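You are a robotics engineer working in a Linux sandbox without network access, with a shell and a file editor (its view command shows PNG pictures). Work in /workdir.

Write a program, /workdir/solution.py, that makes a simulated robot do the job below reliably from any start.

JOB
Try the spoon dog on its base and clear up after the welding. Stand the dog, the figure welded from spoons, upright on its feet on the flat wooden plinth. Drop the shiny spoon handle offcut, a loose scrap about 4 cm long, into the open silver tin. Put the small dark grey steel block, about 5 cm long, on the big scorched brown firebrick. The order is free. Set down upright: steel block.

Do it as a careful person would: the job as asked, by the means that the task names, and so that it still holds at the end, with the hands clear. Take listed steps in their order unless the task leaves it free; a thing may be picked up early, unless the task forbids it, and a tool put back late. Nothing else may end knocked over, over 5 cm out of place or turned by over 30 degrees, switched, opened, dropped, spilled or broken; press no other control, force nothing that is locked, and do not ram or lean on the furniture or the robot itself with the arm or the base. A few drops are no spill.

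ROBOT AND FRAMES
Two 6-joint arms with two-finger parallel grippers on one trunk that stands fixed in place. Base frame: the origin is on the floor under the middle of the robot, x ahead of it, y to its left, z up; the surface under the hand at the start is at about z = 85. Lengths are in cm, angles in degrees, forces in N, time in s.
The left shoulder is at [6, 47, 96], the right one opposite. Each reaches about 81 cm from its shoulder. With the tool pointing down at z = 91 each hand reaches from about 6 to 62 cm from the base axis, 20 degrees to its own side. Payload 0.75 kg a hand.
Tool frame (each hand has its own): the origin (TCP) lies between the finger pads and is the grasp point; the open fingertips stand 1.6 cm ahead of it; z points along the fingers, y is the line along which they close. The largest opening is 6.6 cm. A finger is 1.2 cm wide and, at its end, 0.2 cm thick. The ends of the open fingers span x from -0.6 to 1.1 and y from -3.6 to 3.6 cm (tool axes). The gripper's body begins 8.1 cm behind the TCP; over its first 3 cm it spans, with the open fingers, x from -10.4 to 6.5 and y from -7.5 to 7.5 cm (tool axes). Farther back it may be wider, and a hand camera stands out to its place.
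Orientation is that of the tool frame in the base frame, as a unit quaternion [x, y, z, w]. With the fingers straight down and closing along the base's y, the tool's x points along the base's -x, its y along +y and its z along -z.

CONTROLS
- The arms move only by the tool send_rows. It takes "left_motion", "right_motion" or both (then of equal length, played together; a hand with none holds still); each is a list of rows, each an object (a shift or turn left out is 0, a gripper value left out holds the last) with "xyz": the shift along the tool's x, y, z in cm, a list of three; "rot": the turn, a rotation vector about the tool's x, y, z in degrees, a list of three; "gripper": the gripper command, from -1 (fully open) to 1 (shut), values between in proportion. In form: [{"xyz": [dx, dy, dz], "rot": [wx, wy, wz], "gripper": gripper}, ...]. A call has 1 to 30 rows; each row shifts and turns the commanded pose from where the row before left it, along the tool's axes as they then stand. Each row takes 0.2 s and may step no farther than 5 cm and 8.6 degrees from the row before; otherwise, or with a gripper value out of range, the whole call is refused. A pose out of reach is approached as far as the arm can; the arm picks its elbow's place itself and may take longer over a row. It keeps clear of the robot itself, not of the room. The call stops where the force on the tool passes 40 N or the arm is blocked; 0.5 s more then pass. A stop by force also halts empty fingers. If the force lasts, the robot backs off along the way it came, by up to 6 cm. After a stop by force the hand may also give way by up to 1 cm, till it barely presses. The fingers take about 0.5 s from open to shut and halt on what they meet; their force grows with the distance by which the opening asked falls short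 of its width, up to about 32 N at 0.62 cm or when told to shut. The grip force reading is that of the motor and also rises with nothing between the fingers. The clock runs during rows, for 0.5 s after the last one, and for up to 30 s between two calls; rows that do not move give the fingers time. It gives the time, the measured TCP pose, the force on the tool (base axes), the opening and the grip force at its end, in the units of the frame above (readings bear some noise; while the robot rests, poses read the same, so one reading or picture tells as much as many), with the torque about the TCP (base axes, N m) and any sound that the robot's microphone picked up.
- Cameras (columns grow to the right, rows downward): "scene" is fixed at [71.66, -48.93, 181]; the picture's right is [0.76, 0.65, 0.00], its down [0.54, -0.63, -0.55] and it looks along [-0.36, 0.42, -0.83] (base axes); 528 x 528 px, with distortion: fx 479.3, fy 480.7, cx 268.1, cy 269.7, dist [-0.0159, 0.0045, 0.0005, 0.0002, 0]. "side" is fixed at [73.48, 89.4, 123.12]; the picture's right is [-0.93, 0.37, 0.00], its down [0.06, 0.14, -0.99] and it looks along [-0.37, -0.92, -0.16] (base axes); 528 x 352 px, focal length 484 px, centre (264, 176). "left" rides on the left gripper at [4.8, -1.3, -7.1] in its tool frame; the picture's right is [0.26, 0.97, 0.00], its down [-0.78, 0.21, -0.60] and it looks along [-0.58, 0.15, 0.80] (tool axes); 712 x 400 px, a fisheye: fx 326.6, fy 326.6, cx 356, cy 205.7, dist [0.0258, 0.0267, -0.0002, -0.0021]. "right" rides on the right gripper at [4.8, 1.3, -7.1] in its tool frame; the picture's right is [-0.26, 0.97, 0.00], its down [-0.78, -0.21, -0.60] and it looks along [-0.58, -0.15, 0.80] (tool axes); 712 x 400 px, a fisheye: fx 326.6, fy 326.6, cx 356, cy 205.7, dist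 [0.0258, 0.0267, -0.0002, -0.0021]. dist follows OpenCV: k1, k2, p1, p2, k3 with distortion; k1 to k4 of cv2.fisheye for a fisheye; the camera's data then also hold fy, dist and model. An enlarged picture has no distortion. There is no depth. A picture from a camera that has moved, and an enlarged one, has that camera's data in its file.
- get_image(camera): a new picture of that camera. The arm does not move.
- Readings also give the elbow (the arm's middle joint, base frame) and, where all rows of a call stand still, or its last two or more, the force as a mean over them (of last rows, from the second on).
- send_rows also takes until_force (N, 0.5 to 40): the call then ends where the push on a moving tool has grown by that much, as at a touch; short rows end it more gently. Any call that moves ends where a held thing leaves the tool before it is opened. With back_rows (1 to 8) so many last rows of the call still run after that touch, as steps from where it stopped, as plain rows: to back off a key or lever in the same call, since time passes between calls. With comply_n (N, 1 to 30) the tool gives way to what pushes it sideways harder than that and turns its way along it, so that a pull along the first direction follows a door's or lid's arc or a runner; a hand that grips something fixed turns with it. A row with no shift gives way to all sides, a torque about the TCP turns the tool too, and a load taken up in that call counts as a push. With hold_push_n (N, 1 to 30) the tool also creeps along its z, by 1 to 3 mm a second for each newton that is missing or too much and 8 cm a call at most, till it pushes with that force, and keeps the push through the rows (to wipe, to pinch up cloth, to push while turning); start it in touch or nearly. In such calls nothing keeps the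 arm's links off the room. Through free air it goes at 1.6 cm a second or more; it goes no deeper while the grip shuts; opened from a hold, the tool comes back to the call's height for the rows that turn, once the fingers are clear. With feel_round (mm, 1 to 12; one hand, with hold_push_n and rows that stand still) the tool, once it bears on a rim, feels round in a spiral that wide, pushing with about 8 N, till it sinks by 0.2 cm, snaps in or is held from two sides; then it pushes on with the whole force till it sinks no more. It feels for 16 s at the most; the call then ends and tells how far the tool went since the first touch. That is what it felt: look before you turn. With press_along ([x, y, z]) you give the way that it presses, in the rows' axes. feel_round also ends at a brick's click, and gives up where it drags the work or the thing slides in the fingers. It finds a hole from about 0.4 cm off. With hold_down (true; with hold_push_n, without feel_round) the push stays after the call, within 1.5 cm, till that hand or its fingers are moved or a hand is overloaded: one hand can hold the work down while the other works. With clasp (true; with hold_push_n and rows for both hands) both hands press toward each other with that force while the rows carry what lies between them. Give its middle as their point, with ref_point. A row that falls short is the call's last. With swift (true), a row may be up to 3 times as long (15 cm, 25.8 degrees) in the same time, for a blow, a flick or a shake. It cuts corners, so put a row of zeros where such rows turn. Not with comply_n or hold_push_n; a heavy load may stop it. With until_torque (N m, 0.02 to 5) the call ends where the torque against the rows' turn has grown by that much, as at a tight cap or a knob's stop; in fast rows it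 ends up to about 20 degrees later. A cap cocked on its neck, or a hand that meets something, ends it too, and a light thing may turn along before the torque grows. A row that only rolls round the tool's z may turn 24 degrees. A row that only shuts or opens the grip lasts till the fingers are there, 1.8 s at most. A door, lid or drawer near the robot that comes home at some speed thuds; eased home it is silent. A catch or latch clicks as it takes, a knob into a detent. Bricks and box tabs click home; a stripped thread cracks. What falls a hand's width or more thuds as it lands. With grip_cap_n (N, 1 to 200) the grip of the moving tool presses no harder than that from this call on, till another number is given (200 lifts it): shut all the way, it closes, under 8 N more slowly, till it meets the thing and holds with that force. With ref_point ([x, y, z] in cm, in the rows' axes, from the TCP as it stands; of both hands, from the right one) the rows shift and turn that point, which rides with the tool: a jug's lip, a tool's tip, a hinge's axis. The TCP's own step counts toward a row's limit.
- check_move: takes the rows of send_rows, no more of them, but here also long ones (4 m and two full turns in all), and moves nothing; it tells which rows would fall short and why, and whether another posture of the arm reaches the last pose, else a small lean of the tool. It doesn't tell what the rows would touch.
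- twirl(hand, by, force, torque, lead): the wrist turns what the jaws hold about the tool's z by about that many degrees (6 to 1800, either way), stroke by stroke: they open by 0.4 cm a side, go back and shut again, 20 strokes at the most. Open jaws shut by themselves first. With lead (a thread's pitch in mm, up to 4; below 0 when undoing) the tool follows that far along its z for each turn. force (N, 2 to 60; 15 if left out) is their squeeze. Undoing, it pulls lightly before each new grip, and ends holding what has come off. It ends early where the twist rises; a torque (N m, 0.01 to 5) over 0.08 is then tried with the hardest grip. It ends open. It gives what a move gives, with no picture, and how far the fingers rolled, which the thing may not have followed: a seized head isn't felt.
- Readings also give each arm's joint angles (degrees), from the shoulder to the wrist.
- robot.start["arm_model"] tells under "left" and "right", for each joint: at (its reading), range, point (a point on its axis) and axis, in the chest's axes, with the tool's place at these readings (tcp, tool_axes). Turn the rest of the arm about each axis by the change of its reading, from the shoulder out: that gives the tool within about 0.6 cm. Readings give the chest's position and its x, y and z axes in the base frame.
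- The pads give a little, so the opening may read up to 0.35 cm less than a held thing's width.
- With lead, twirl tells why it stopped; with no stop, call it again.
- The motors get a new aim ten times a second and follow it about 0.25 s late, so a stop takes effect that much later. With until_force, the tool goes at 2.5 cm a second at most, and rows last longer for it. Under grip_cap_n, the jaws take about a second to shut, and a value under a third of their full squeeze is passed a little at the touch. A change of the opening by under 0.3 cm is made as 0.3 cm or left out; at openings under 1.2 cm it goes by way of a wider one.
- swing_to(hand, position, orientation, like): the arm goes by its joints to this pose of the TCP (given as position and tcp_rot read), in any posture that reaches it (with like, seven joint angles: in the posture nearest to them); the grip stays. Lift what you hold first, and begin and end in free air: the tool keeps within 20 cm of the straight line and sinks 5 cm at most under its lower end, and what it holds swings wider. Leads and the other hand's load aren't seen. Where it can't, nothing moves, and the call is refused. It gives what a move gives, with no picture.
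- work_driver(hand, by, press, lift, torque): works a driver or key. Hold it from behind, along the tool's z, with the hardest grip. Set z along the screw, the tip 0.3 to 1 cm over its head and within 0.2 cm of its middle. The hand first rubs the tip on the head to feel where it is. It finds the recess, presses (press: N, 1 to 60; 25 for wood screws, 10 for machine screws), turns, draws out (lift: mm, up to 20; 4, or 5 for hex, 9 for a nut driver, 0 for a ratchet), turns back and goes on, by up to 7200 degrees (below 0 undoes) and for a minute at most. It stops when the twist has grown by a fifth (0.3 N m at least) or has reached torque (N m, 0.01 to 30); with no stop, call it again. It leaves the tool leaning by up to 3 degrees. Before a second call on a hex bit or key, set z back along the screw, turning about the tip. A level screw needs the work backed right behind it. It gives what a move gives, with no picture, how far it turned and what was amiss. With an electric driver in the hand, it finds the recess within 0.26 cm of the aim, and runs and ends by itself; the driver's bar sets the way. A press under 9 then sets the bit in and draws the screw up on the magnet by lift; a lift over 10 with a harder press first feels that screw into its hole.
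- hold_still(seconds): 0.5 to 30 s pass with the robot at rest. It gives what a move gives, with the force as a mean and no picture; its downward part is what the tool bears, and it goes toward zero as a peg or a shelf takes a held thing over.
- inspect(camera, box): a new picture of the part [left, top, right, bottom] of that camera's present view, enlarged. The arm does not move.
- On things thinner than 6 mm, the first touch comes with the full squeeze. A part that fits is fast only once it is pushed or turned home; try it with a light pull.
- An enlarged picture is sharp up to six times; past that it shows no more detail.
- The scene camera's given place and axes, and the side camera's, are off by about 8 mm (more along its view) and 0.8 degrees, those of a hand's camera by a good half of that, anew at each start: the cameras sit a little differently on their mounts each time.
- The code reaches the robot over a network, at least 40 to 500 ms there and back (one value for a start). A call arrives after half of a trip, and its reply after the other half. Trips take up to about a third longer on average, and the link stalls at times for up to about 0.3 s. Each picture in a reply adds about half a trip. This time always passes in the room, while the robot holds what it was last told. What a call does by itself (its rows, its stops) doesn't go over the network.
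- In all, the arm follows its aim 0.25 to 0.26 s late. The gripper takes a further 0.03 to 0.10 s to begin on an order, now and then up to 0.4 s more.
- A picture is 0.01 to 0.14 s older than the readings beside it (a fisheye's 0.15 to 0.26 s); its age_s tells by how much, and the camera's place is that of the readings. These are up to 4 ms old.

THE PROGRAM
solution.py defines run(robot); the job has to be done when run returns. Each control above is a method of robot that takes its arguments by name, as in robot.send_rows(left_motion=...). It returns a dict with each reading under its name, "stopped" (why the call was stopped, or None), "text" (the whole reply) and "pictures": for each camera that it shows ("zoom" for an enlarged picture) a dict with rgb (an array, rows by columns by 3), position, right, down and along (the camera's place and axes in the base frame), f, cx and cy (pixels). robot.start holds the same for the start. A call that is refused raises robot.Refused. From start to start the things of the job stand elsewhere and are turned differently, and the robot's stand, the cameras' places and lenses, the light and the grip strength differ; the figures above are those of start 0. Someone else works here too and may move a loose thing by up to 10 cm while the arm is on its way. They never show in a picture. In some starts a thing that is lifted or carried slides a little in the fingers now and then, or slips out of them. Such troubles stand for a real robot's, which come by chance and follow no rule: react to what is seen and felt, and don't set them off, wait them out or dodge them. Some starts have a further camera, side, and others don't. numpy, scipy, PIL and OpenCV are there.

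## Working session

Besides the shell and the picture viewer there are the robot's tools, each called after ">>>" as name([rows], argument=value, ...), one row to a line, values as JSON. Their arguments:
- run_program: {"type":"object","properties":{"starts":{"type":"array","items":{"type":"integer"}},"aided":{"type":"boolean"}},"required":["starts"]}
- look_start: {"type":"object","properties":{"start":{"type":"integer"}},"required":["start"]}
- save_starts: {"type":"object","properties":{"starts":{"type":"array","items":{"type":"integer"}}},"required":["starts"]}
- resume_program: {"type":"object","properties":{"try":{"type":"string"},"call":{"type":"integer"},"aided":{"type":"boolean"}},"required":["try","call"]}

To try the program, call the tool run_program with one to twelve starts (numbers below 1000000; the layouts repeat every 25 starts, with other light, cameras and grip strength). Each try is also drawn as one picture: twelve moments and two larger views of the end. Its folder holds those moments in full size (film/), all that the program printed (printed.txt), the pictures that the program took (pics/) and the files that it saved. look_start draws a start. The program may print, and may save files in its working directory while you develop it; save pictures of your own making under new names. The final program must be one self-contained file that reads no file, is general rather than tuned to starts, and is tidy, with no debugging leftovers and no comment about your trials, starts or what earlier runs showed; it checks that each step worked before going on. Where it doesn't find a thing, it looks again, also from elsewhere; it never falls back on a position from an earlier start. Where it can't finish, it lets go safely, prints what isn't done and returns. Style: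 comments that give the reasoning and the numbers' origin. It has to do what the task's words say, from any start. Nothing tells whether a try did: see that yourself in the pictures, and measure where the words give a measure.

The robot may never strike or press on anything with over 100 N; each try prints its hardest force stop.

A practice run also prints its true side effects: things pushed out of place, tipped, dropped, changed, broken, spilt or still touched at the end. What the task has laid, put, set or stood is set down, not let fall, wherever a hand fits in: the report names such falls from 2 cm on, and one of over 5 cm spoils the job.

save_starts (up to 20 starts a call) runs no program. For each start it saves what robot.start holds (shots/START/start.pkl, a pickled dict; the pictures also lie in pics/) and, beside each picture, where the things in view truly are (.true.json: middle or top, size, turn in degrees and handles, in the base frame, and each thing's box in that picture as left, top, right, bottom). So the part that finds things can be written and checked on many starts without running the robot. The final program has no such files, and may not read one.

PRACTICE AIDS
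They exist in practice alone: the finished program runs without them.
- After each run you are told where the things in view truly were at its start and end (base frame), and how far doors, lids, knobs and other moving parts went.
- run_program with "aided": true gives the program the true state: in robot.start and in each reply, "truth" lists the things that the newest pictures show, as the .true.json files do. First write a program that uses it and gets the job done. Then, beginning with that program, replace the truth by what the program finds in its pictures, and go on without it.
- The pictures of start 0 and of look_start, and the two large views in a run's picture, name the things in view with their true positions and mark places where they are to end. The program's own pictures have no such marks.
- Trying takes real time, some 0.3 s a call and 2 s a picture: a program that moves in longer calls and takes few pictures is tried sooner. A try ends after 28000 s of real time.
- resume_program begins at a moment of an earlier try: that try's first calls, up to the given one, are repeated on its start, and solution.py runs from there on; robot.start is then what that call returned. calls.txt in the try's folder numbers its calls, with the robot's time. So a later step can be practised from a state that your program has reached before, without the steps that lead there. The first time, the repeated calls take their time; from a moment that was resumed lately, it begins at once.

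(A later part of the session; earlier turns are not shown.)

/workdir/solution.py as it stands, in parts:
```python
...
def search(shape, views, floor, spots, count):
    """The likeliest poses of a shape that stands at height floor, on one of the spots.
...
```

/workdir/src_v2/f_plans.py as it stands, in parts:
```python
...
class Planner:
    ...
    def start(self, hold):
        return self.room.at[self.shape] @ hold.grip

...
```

View /workdir/view/a.png

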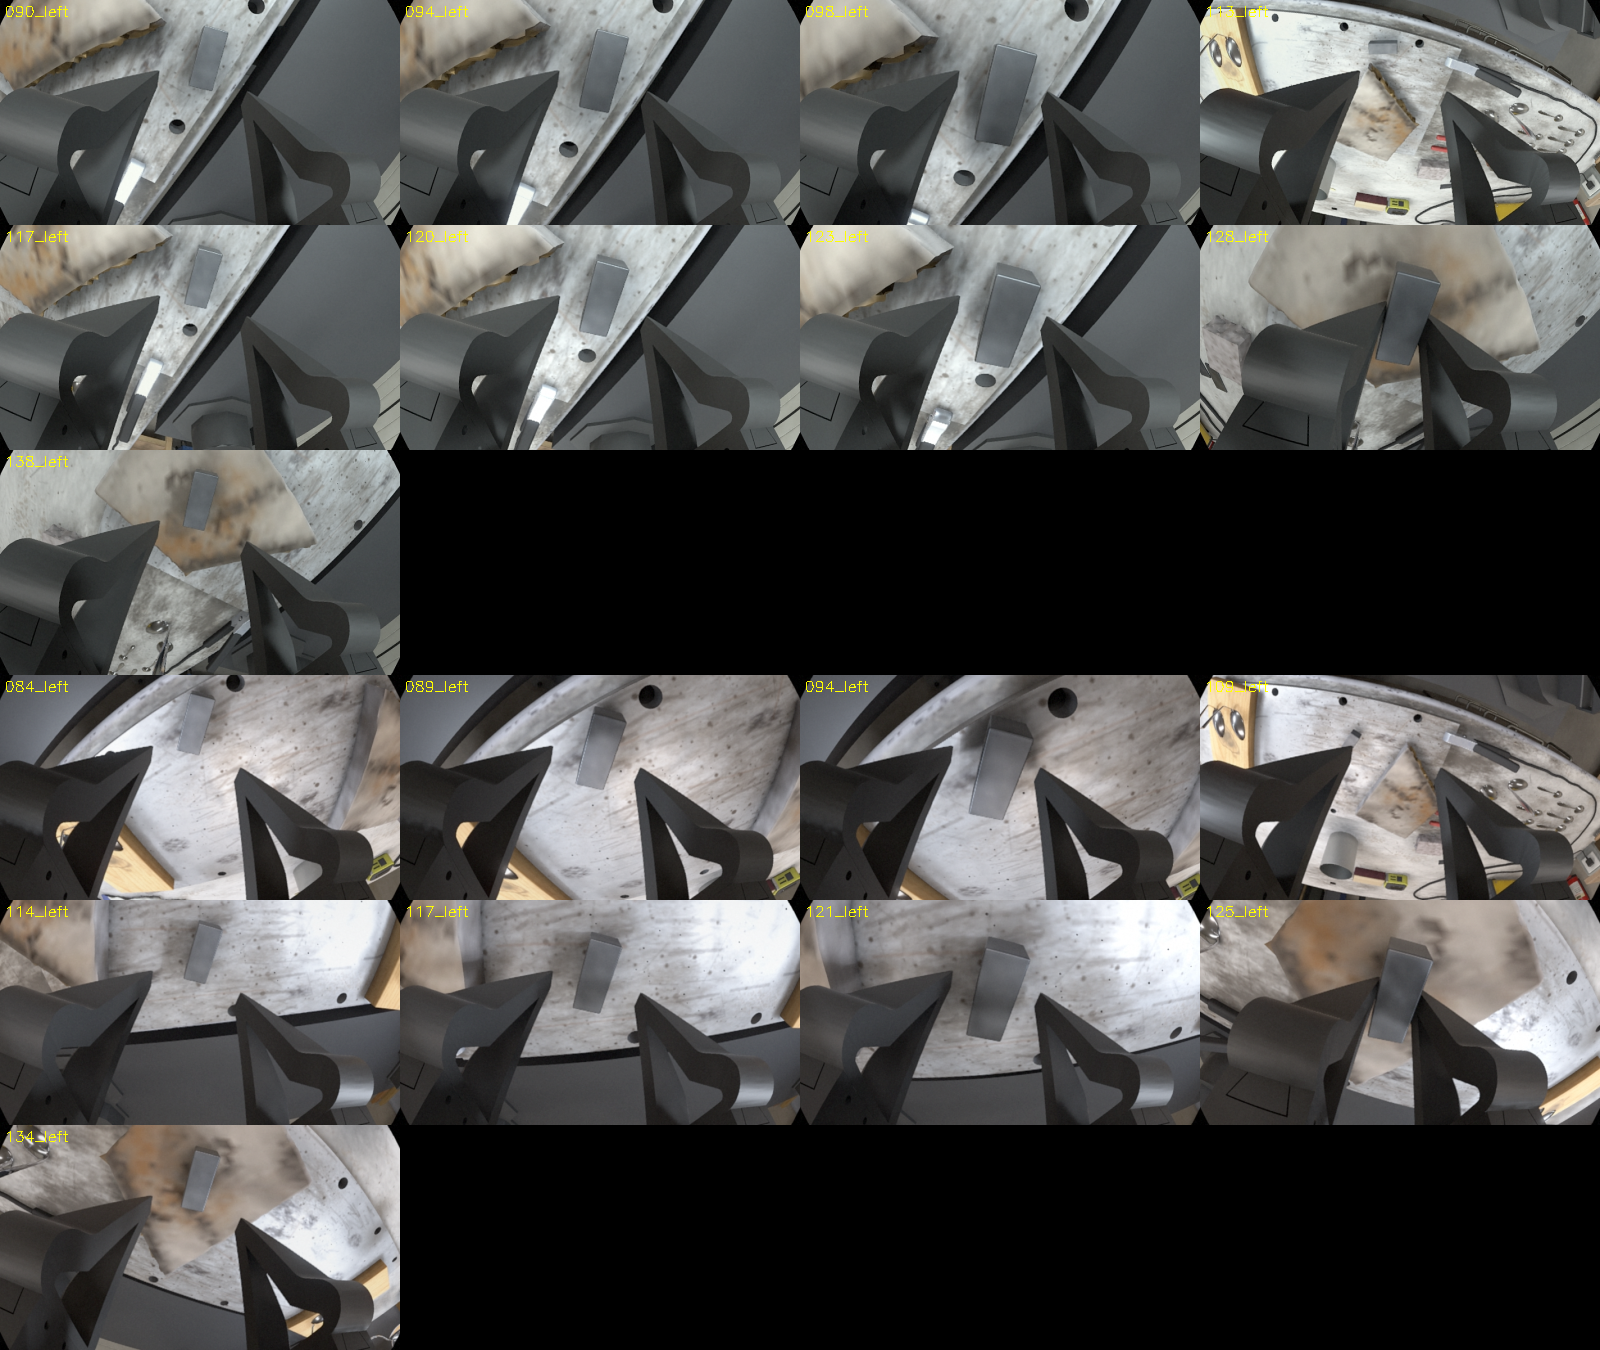

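```bash
cd /workdir
sed -n 1,420p solution.py
```

```text
"""Stand the spoon dog on its plinth, put the steel block on the firebrick, drop the offcut into the tin.

Things are found by matching their known outlines with the edges in the pictures. The arms'
readings are too rough for a dog whose back is 8 mm wide, so each hand picture is matched with
a map of the bench's stains, which tells where the hand really is. A planner picks the order,
the arm, the hold and the place for each thing. Every step is checked, by sight or by the
fingers' gap, and what has been moved, has slid or has fallen is sought and planned for anew.
"""

import copy
from collections import namedtuple
from functools import partial
from itertools import permutations, product

import cv2
import numpy as np
from scipy.sparse import csr_matrix
from scipy.sparse.csgraph import dijkstra
from scipy.spatial import ConvexHull, cKDTree
from scipy.spatial.transform import Rotation


# ------------------------------------------------------------------ geometry
# Lengths are in cm. A pose is a 4 x 4 matrix. A "twist" is a small shift and a
# small turn (rotation vector, radians) along the base's axes.

X, Y, Z = np.eye(3)


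def unit(v):
    return v / np.linalg.norm(v, axis=-1, keepdims=True).clip(1e-9)


def turn(axis, degrees):
    return cv2.Rodrigues(np.radians(degrees) * np.asarray(axis, float))[0]


def pose(position=(0, 0, 0), axes=np.eye(3)):
    T = np.eye(4)
    T[:3, :3], T[:3, 3] = axes, position
    return T


def shifted(T, shift):
    return pose(T[:3, 3] + shift, T[:3, :3])


def apply(T, points):
    return np.asarray(points, float) @ T[:3, :3].T + T[:3, 3]


def inverse(T):
    return np.linalg.inv(T)


def heading(T):
    """Degrees from the base's x to the pose's x, seen from above."""
    return np.degrees(np.arctan2(T[1, 0], T[0, 0]))


def lean(T):
    """Degrees by which the pose's z is off the vertical."""
    return np.degrees(np.arccos(min(T[2, 2], 1)))


def twisted(T, twist):
    """The pose T, turned about its own origin and shifted."""
    return pose(T[:3, 3] + twist[:3], cv2.Rodrigues(np.array(twist[3:], float))[0] @ T[:3, :3])


def twist_between(A, B):
    """The twist that takes pose A to pose B."""
    return np.r_[B[:3, 3] - A[:3, 3], Rotation.from_matrix(B[:3, :3] @ A[:3, :3].T).as_rotvec()]


def apart(A, B):
    """Distance (cm) and angle (degrees) between two poses."""
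    twist = twist_between(A, B)
    return np.linalg.norm(twist[:3]), np.degrees(np.linalg.norm(twist[3:]))


def line(A, B, step=1.0, degrees=3.0):
    """Poses along the straight way from A (left out) to B."""
    distance, angle = apart(A, B)
    count = int(max(1, np.ceil(distance / step), np.ceil(angle / degrees)))
    twist = twist_between(A, B)
    return [twisted(A, twist * (k + 1) / count) for k in range(count)]


class View:
    """A picture and its camera; frame is the camera's pose (right, down, along)."""

    def __init__(self, picture):
        self.rgb = np.ascontiguousarray(picture["rgb"])
        u, _, vt = np.linalg.svd(np.column_stack([picture[k] for k in ("right", "down", "along")]))
        self.frame = pose(picture["position"], u @ vt)
        self.focal = np.array([picture["f"], picture.get("fy", picture["f"])], float)
        self.centre = np.array([picture["cx"], picture["cy"]], float)
        self.lens = picture.get("model")
        self.dist = np.array(picture.get("dist", np.zeros(5)), float)
        # The tone has two channels, brightness and warmth (red over blue). In logarithms a
        # contrast is the same in light and in shade; the 30 keeps the grain of the blacks
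        # from counting. Warmth is faint and grainy, so it is doubled and smoothed more.
        logs = np.log(self.rgb.astype(np.float32) + 30)
        self.tone = np.dstack([cv2.GaussianBlur(logs.mean(2), (0, 0), 0.7),
                               cv2.GaussianBlur(2 * (logs[..., 0] - logs[..., 2]), (0, 0), 1.3)])
        self.open = np.ones(self.rgb.shape[:2], np.uint8)  # 0 where the robot hides the room
        self.shrunk = {}

    @property
    def eye(self):
        return self.frame[:3, 3]

    def at(self, frame):
        """The same picture, taken from a corrected place."""
        other = copy.copy(self)
        other.frame = frame
        return other

    def without(self, hulls, margin=2):
        """The same picture, with convex bodies (each a set of points) counted as unseen."""
        other = copy.copy(self)
        hidden = np.zeros_like(self.open)
        for points in hulls:
            cv2.fillConvexPoly(hidden, cv2.convexHull(self.project(points).astype(np.int32)), 1)
        other.open = self.open & (1 - cv2.dilate(hidden, np.ones((2 * margin + 1,) * 2)))
        return other

    def project(self, points):
        q = (np.asarray(points, float) - self.eye) @ self.frame[:3, :3]
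        k = self.dist  # OpenCV's lens models, held in check far outside the picture
        if self.lens == "fisheye":
            r = np.hypot(q[..., 0], q[..., 1]) + 1e-9
            angle = np.arctan2(r, q[..., 2])
            a2 = np.minimum(angle, 1.5) ** 2
            xy = q[..., :2] * (angle * (1 + a2 * (k[0] + a2 * (k[1] + a2 * (k[2] + a2 * k[3])))) / r)[..., None]
        else:
            xy = q[..., :2] / np.maximum(q[..., 2:], 1e-3)
            if self.lens == "radial":
                x, y = xy[..., 0], xy[..., 1]
                r2 = np.minimum(x * x + y * y, 1.5)
                gain = 1 + r2 * (k[0] + r2 * (k[1] + r2 * k[4]))
                xy = np.stack([x * gain + 2 * k[2] * x * y + k[3] * (r2 + 2 * x * x),
                               y * gain + 2 * k[3] * x * y + k[2] * (r2 + 2 * y * y)], -1)
        return (xy * self.focal + self.centre).clip(-1e4, 1e4)

    def sample(self, image, uv):
        """Values of a picture-sized array at the pixels uv (0 outside the picture)."""
        flat = uv.reshape(-1, uv.shape[-2], 2).astype(np.float32)
        values = cv2.remap(image, flat[..., 0], flat[..., 1], cv2.INTER_LINEAR)
        return values.reshape(uv.shape[:-1] + image.shape[2:])

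    def shows(self, uv):
        """Whether the pixels lie in the picture, off its blurred border, and are not hidden."""
        height, width = self.open.shape
        within = (uv > 4).all(-1) & (uv[..., 0] < width - 5) & (uv[..., 1] < height - 5)
        return within & (self.sample(self.open, uv) > 0)


# -------------------------------------------------------------------- shapes
# Shapes and sizes were measured in enlarged pictures; where a thing stands is always
# looked up anew. A shape's frame has its origin under its middle, x along its length.
# An edge is a row of nine numbers: a point, its direction, and a face's normal (the
# edge shows where that face does; zero for an edge that shows from everywhere).

BENCH, PLATE_TOP = 85.0, 87.0  # the welding plate is 2 cm thick


def outline(corners, step, closed=False, facing=(0, 0, 0)):
    """Edges about step apart along a chain of points."""
    P = np.asarray(corners, float)
    P = np.vstack([P, P[:1]]) if closed else P
    run = np.r_[0, np.cumsum(np.linalg.norm(np.diff(P, axis=0), axis=1))]
    count = max(1, int(round(run[-1] / step)))
    at = (np.arange(count) + 0.5) * run[-1] / count
    i = np.searchsorted(run, at) - 1
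    along = unit(P[i + 1] - P[i])
    return np.hstack([P[i] + along * (at - run[i])[:, None], along, np.tile(facing, (count, 1))])


def oval(heel, tip, across, egg=0.0):
    """The rim of a spoon's bowl, which narrows toward the tip; with egg = 0 an ellipse."""
    heel, tip, a = np.array(heel), np.array(tip), np.linspace(0, 2 * np.pi, 72, endpoint=False)
    width = np.sin(a) * (1 - egg * np.cos(a))
    return (heel + tip) / 2 + np.outer(np.cos(a), tip - heel) / 2 + np.outer(width, across)


def ring(x, y, z, radius):
    return oval((x - radius, y, z), (x + radius, y, z), (0, radius, 0))


def strip(nodes, step):
    """Both edges of a flat handle given by nodes (x, y, z, half width along y)."""
    nodes = np.array(nodes, float)
    return np.vstack([outline(nodes[:, :3] + side * nodes[:, 3:] * Y, step) for side in (-1, 1)])


def mirrored(edges):
    return np.vstack([edges, edges * np.tile([1, -1, 1], edges.shape[1] // 3)])


def rectangle(length, width):
    return np.array([(-1, -1), (1, -1), (1, 1), (-1, 1)]) * [length / 2, width / 2]


def prism(corners, height, step):
    """The edges of a slab with these corners (anticlockwise)."""
    foot = np.c_[corners, np.zeros(len(corners))]
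    edges = []
    for a, b in zip(foot, np.roll(foot, -1, 0)):
        out = unit(np.cross(b - a, Z))
        edges += [outline([a + height * Z, b + height * Z], step), outline([a, b], step, facing=out)]
        edges += [outline([c, c + height * Z], 2 * step, facing=out) for c in (a, b)]
    return np.vstack(edges)


def depth_in(corners, points):
    """How far inside the corners' convex hull the points lie, seen from above."""
    hull = cv2.convexHull(np.asarray(corners)[:, :2].astype(np.float32))[:, 0]
    inward = unit(np.roll(hull, -1, 0) - hull)[:, ::-1] * [-1, 1]
    return (np.asarray(points)[..., :2] @ inward.T - (hull * inward).sum(1)).min(-1)


def filled(corners, z, step):
    """Points all over a convex polygon."""
    P = np.asarray(corners, float)[:, :2]
    grid = np.stack(np.meshgrid(*[np.arange(a + step / 2, b, step) for a, b in zip(P.min(0), P.max(0))]), -1)
    inner = grid.reshape(-1, 2)[depth_in(P, grid.reshape(-1, 2)) > 0]
    return np.c_[inner, np.full(len(inner), z)]


def border(corners, z, margin, step):
    """Points round a polygon, margin outside it (inside it for a negative margin)."""
    edges = outline(np.c_[corners, np.full(len(corners), z)], step, closed=True)
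    return edges[:, :3] + margin * np.cross(edges[:, 3:6], Z)


def carried(T, edges):
    """The edges of a shape that has the pose T."""
    return np.hstack([apply(T, edges[:, :3]), edges[:, 3:6] @ T[:3, :3].T, edges[:, 6:] @ T[:3, :3].T])


# A way to lie: the thing's pose in the level frame of its look. Hooked, it hangs in a bolt hole.
Rest = namedtuple("Rest", "frame look hooked", defaults=[False])
# A quality in which a thing differs from what is round it, by how much, from which height
# up, and what that counts in a score beside the edges' 1.
Cue = namedtuple("Cue", "quality contrast lowest weight", defaults=[0, 0.7])


class Shape:
    """What a thing looks like and what room it takes.

    parts: convex sets of points that together make up the thing.
    cell: the grid of the search. headings: the range in which to seek.
    enough: the score from which a match is believed, between those of true and false matches.
    """

    def __init__(self, name, edges, parts, cell, headings, enough, cue=None):
        self.name, self.edges, self.parts = name, edges, parts
        self.cell, self.headings, self.enough, self.cue = cell, headings, enough, cue
        self.rests = [Rest(np.eye(4), self)]
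        corners = np.vstack(parts)
        self.soles = corners[corners[:, 2] < 0.25]
        self.radius, self.height = np.hypot(*corners[:, :2].T).max(), corners[:, 2].max()
        self.footprint = cv2.convexHull(corners[:, :2].astype(np.float32))[:, 0].astype(float)
        self.body = np.vstack([edges[:, :3]] + [filled(p, p[:, 2].max(), 1.0) for p in parts])
        self.middle, self.small = self.body.mean(0), self.radius < 4
        outermost = corners[ConvexHull(corners, qhull_options="QJ").vertices]  # thinned out, for speed
        self.outermost = outermost[np.unique(np.round(outermost / (self.radius / 6)), axis=0, return_index=True)[1]]
        # Any long edge in the room matches one side of a small thing, but it runs on past the ends.
        length, width = self.footprint.max(0)
        self.beyond = [outline([(end * (length + 0.5), y, z), (end * (length + 2.5), y, z)], 0.3)
                       for end in (-1, 1) for y in np.linspace(-width, width, 5) for z in (0, self.height)
                       if self.small]

    def may_lie(self, down, look=None, sunk=0.0):
        """Add the rest in which this direction of the thing points down, sunk so deep into a hole."""
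        down = unit(np.array(down, float))
        axes = turn(unit(np.cross(down, -Z)), np.degrees(np.arccos(-down[2])))
        corners = np.vstack(self.parts) @ axes.T
        level = corners[:, 2].min() + sunk

        def shown(points):  # one sees some 4 mm down into a hole
            return points[(points[:, :3] @ axes.T)[:, 2] > level - 0.4]

        corners = shown(np.vstack(self.parts)) @ axes.T
        frame = pose(-np.r_[(corners.min(0) + corners.max(0))[:2] / 2, level], axes)
        parts = [apply(frame, shown(part)).clip((-np.inf, -np.inf, 0)) for part in self.parts]
        look = look or Shape(self.name, carried(frame, shown(self.edges)), parts, self.cell, self.headings,
                             self.enough, None if sunk else self.cue)  # a hole's rim would spoil the cue
        self.rests.append(Rest(frame, look, sunk > 0))

    def rest(self, T, flat=False):
        """The rest that is nearest to the pose T; with flat, of those that need no hole."""
        return max(self.rests, key=lambda rest: rest.frame[2, :3] @ T[2, :3] - 2 * (flat and rest.hooked))

    def resting(self, T, floor):
        """The pose under T in which the thing would lie on a floor at this height."""
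        frame = self.rest(T, flat=True).frame
        level = T @ inverse(frame)
        return pose(np.r_[level[:2, 3], floor], turn(Z, heading(level))) @ frame


def slab(name, corners, height, cell, headings, enough, cue):
    solid = np.vstack([np.c_[corners, np.full(len(corners), z)] for z in (0, height)])
    shape = Shape(name, prism(corners, height, 2.5 * cell), [solid], cell, headings, enough, cue)
    shape.body = np.vstack([shape.body, border(corners, height, 0, 0.3)])  # so close that no finger's edge fits between
    return shape


def dome(rim, bulge):
    """A spoon's bowl, as a part."""
    return np.vstack([rim[::4], (rim[::4] + rim.mean(0)) / 2 + bulge])


def lengths(nodes):
    """The straight lengths of a handle, as parts."""
    ends = [np.array([(x, y - w, z), (x, y + w, z)]) for x, y, z, w in nodes]
    return [np.vstack(pair) for pair in zip(ends, ends[1:])]


# The dog stands on the rims of two spoon bowls; head and ears are three more.
FOOT = oval((-8.6, 3.0, 0), (-1.79, 3.22, 0), (0.27, 2.04, 0), 0.16)
HEAD = oval((4.89, 0, 11.74), (12.13, 0, 11.14), (0, 2.13, 0), 0.17)
EAR = oval((5.83, 1.28, 12.35), (5.21, 2.53, 16.75), (0.07, 1.36, -0.38), 0.23)
LEG = [(-8.76, 2.65, 0.44, 0.28), (-10.12, 2.41, 2.31, 0.15), (-7.37, 1.61, 7.96, 0.67),
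       (-8.76, 1.17, 10.72, 0.81), (-9.39, 1.01, 12.04, 0.42)]
BACK = [(-8.75, 0, 10.59, 0.38), (-7.67, 0, 10.58, 0.67), (-3.07, 0, 10.11, 0.42),
        (2.46, 0, 9.43, 0.24), (3.74, 0, 10.23, 0.29), (4.76, 0, 11.77, 0.28)]
TAIL = [(-9.62, 0, 10.71, 0.13), (-10.96, 0, 12.46, 0.2), (-11.69, 0, 14.43, 0.49),
        (-11.93, 0, 16.63, 0.84), (-12.04, 0, 18.24, 0.54)]
DOG = Shape("spoon dog",
            np.vstack([mirrored(np.vstack([outline(FOOT, 0.6, True), outline(EAR, 0.6, True), strip(LEG, 0.6)])),
                       outline(HEAD, 0.6, True), strip(BACK, 0.6), strip(TAIL, 0.6)]),
            [part * [1, side, 1] for part in [dome(FOOT, 0.9 * Z), dome(EAR, -0.6 * X)] + lengths(LEG)
             for side in (-1, 1)] + [dome(HEAD, 0.9 * Z)] + lengths(BACK) + lengths(TAIL),
            cell=0.25, headings=(0, 360), enough=0.33)

# The offcut is an arch on its two ends. It glints all over, with plain metal round it.
ARCH = [(-2.18, 0, 0.03, 0.24), (-1.3, 0, 0.66, 0.53), (-0.3, 0, 0.99, 0.57), (1, 0, 0.68, 0.5), (2.1, 0, 0.2, 0.34)]
OFFCUT = Shape("offcut",
               np.vstack([strip(ARCH, 0.22)] + [outline([(x, -w, z), (x, w, z)], 0.22) for x, _, z, w in ARCH[::4]]),
               [np.vstack(lengths(ARCH))], cell=0.12, headings=(0, 360), enough=0.5, cue=Cue("busy", 0.4))

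# Darkness leads to the block but does not prove it: its top shines, and behind the plate all is dark.
BLOCK = slab("steel block", rectangle(5, 2), 2.4, 0.15, (0, 180), 0.44, Cue("dark", 0.5, weight=0))
PLINTH = slab("plinth", rectangle(26, 13), 2.5, 0.35, (0, 180), 0.72, Cue("warm", 0.8))
BRICK = slab("firebrick", [(-12.24, -1.97), (7.56, -9.42), (12.86, 4.5), (-0.27, 9.54)], 2.87,
             0.35, (0, 360), 0.4, Cue("warm", 0.25, 2.8))
# Its broken side has jags that stand 3.5 mm proud of that outline.
BRICK.body = np.vstack([BRICK.body, outline([(-0.51, 9.79, 2.87), (-12.48, -1.72, 2.87)], 0.3)[:, :3]])

# How things lie after a fall: the faces of their hulls that are stable under their weight.
for way_down in ((0.62, 0, -0.78), (-0.1, 0.98, 0.17), (-0.1, -0.98, 0.17)):  # on its nose or a side
    DOG.may_lie(way_down)
for way_down in ((0.23, 0, 0.97), (0, 0.98, -0.2)):  # upside down or on edge
    OFFCUT.may_lie(way_down)
for way_down in ((0.47, 0, -0.88), (-0.47, 0, -0.88)):  # or hooked by its crown, with one end down a hole
    OFFCUT.may_lie(way_down, sunk=1.8)
BLOCK.may_lie(Y, slab(BLOCK.name, rectangle(5, 2.4), 2, BLOCK.cell, BLOCK.headings, BLOCK.enough, BLOCK.cue))
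# The block's top and foot have the same outline, but each long side has a faint mottle of its own. Here
# they are in squares of 5 mm, seen from outside with the top up, from 0 to 9 (about a sixth lighter).
MOTTLES = np.array([[list(row) for row in side.split()] for side in (
    "566545324 334446621 212478720 411479752", "664201465 236723664 238975334 324564014")], float)

TIN_RADIUS, TIN_HEIGHT = 5.0, 11.5
TIN = Shape("tin", outline(ring(0, 0, TIN_HEIGHT, TIN_RADIUS - 0.1), 0.6, True),
            [np.vstack([ring(0, 0, z, TIN_RADIUS)[::3] for z in (0, TIN_HEIGHT)])],
            cell=0.25, headings=(0, 1), enough=0.55)

# The plate's frame lies in its top. It has eight bolt holes and lies about square to the robot.
PLATE_CORNERS = rectangle(30.9, 57.4)
HOLES = [(x, y) for x in (-13.95, 13.8) for y in (-23.33, -8.0, 6.5, 20.6)]
PLATE = Shape("welding plate",
              np.vstack([outline(ring(x, y, 0, 0.8), 0.45, True) for x, y in HOLES]
                        + [prism(PLATE_CORNERS, 2, 1.3) - [0, 0, 2, 0, 0, 0, 0, 0, 0]]),
              [np.c_[PLATE_CORNERS, np.zeros(4)]], cell=0.25, headings=(-20, 20), enough=0.35)


def finger_edges(gap):
    """The fingers as a hand camera sees them: tip, inner edge, outer edge and cut-out (tool frame)."""
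    one = np.vstack([outline([(0.88, 0, 1.62), (-0.08, 0, 1.62)], 0.14),
                     outline([(-0.08, 0, 1.62), (-1.76, 0.46, -3)], 0.2),
                     outline([(0.88, 0.2, 1.62), (1.6, 1.75, -2)], 0.17),
                     outline([(0.2, 0.2, -0.29), (-0.77, 0.47, -3)], 0.2)])
    one[:, 1] += gap / 2
    return mirrored(one)


def finger_parts(gap):
    """Each finger as two convex parts, a wedge and the knuckle on its camera side."""
    wedge = [(x, y, 1.62) for x in (-0.08, 0.88) for y in (0, 0.2)]
    wedge += [(x, y, -7) for x in (-3.2, 2.6) for y in (0.85, 3.9)]
    knuckle = np.vstack([oval((1.0, y, -5.4), (3.45, y, -5.4), (0, 0, 1.25))[::6] for y in (0.65, 2.8)])
    knuckle = np.vstack([knuckle, [(1.9, 0.55, -3.6), (1.9, 2.6, -3.6)]])
    return [(part + gap / 2 * Y) * [1, side, 1] for part in (np.array(wedge), knuckle) for side in (-1, 1)]


# -------------------------------------------------------------------- vision


def faces(view, edges):
    """Which edges belong to a face that is turned toward the camera."""
    return ((view.eye - edges[:, :3]) * edges[:, 6:]).sum(1) >= 0


def fit_edges(scene, guess, spread, reach, finest=0.06):
    """Adjust the numbers x until the model edges lie on edges in the pictures.

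    scene(x) gives pairs of a view and edges. The edge strength is sampled across each
    model edge, up to reach cm away, and a narrowing window picks what counts, so that
    glints and shadows pull little. spread says how far x may be from the guess.
    """
    guess, spread = np.asarray(guess, float), np.asarray(spread, float)
    x = guess.copy()
    for span in np.geomspace(reach, max(4 * finest, reach / 4), 3):
        across = np.linspace(-span, span, 41 if span < 0.6 else 61)
        nudged = [scene(x + 1e-3 * e) for e in np.eye(len(x))]
        slopes, strengths = [], []
        for k, (view, edges) in enumerate(scene(x)):
```

```bash
cd /workdir && python3 - <<'EOF'
import tokenize,ast,re
src=open('solution.py').read()
pat=re.compile(r"\b(trial|try|tries|start|run|runs|earlier|practice|showed|seen in|test|failed|tuned)\b",re.I)
for t in tokenize.generate_tokens(open('solution.py').readline):
    if t.type in (tokenize.COMMENT,tokenize.STRING) and pat.search(t.string):
        print(t.start[0], t.string[:260].replace('\n',' '))
tree=ast.parse(src)
names=[n.name for n in ast.walk(tree) if isinstance(n,(ast.FunctionDef,ast.ClassDef))]
names+=[t.id for n in tree.body if isinstance(n,ast.Assign) for x in n.targets for t in ast.walk(x) if isinstance(t,ast.Name)]
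print('unused:',[n for n in names if len(re.findall(r'\b'+n+r'\b',src))<2])
print([l for l in src.splitlines() if 'print(' in l])
EOF
python3 -m pyflakes solution.py 2>&1 | head; cmp solution.py /tmp/solution_v9.py && echo same
```

```text
270 # Any long edge in the room matches one side of a small thing, but it runs on past the ends.
568 # an edge that runs on past the ends, by more than stains do (0.3), counts against it
739 # many matches are wrong at first: try threes, keep the one most agree with
758 # Link lengths and the elbow's set-off are those of robot.start["arm_model"].
1417 """Ways to pinch a strip that runs along x by its faces, with the fingers lying level."""
1501 """failed: legs that went wrong. holder: the arm and the hold in which the thing is, if it is."""
1775 """The things, of those given with their earlier poses, that prove to lie elsewhere or another way."""
unused: []
['                print(trouble)', '                    print(trouble)', '        print(trouble)', '        print(f"{shape.name} to the {base.name}: {\'done\' if job.done(shape) else \'NOT done\'}")']
python3.13: No module named pyflakes
same
```

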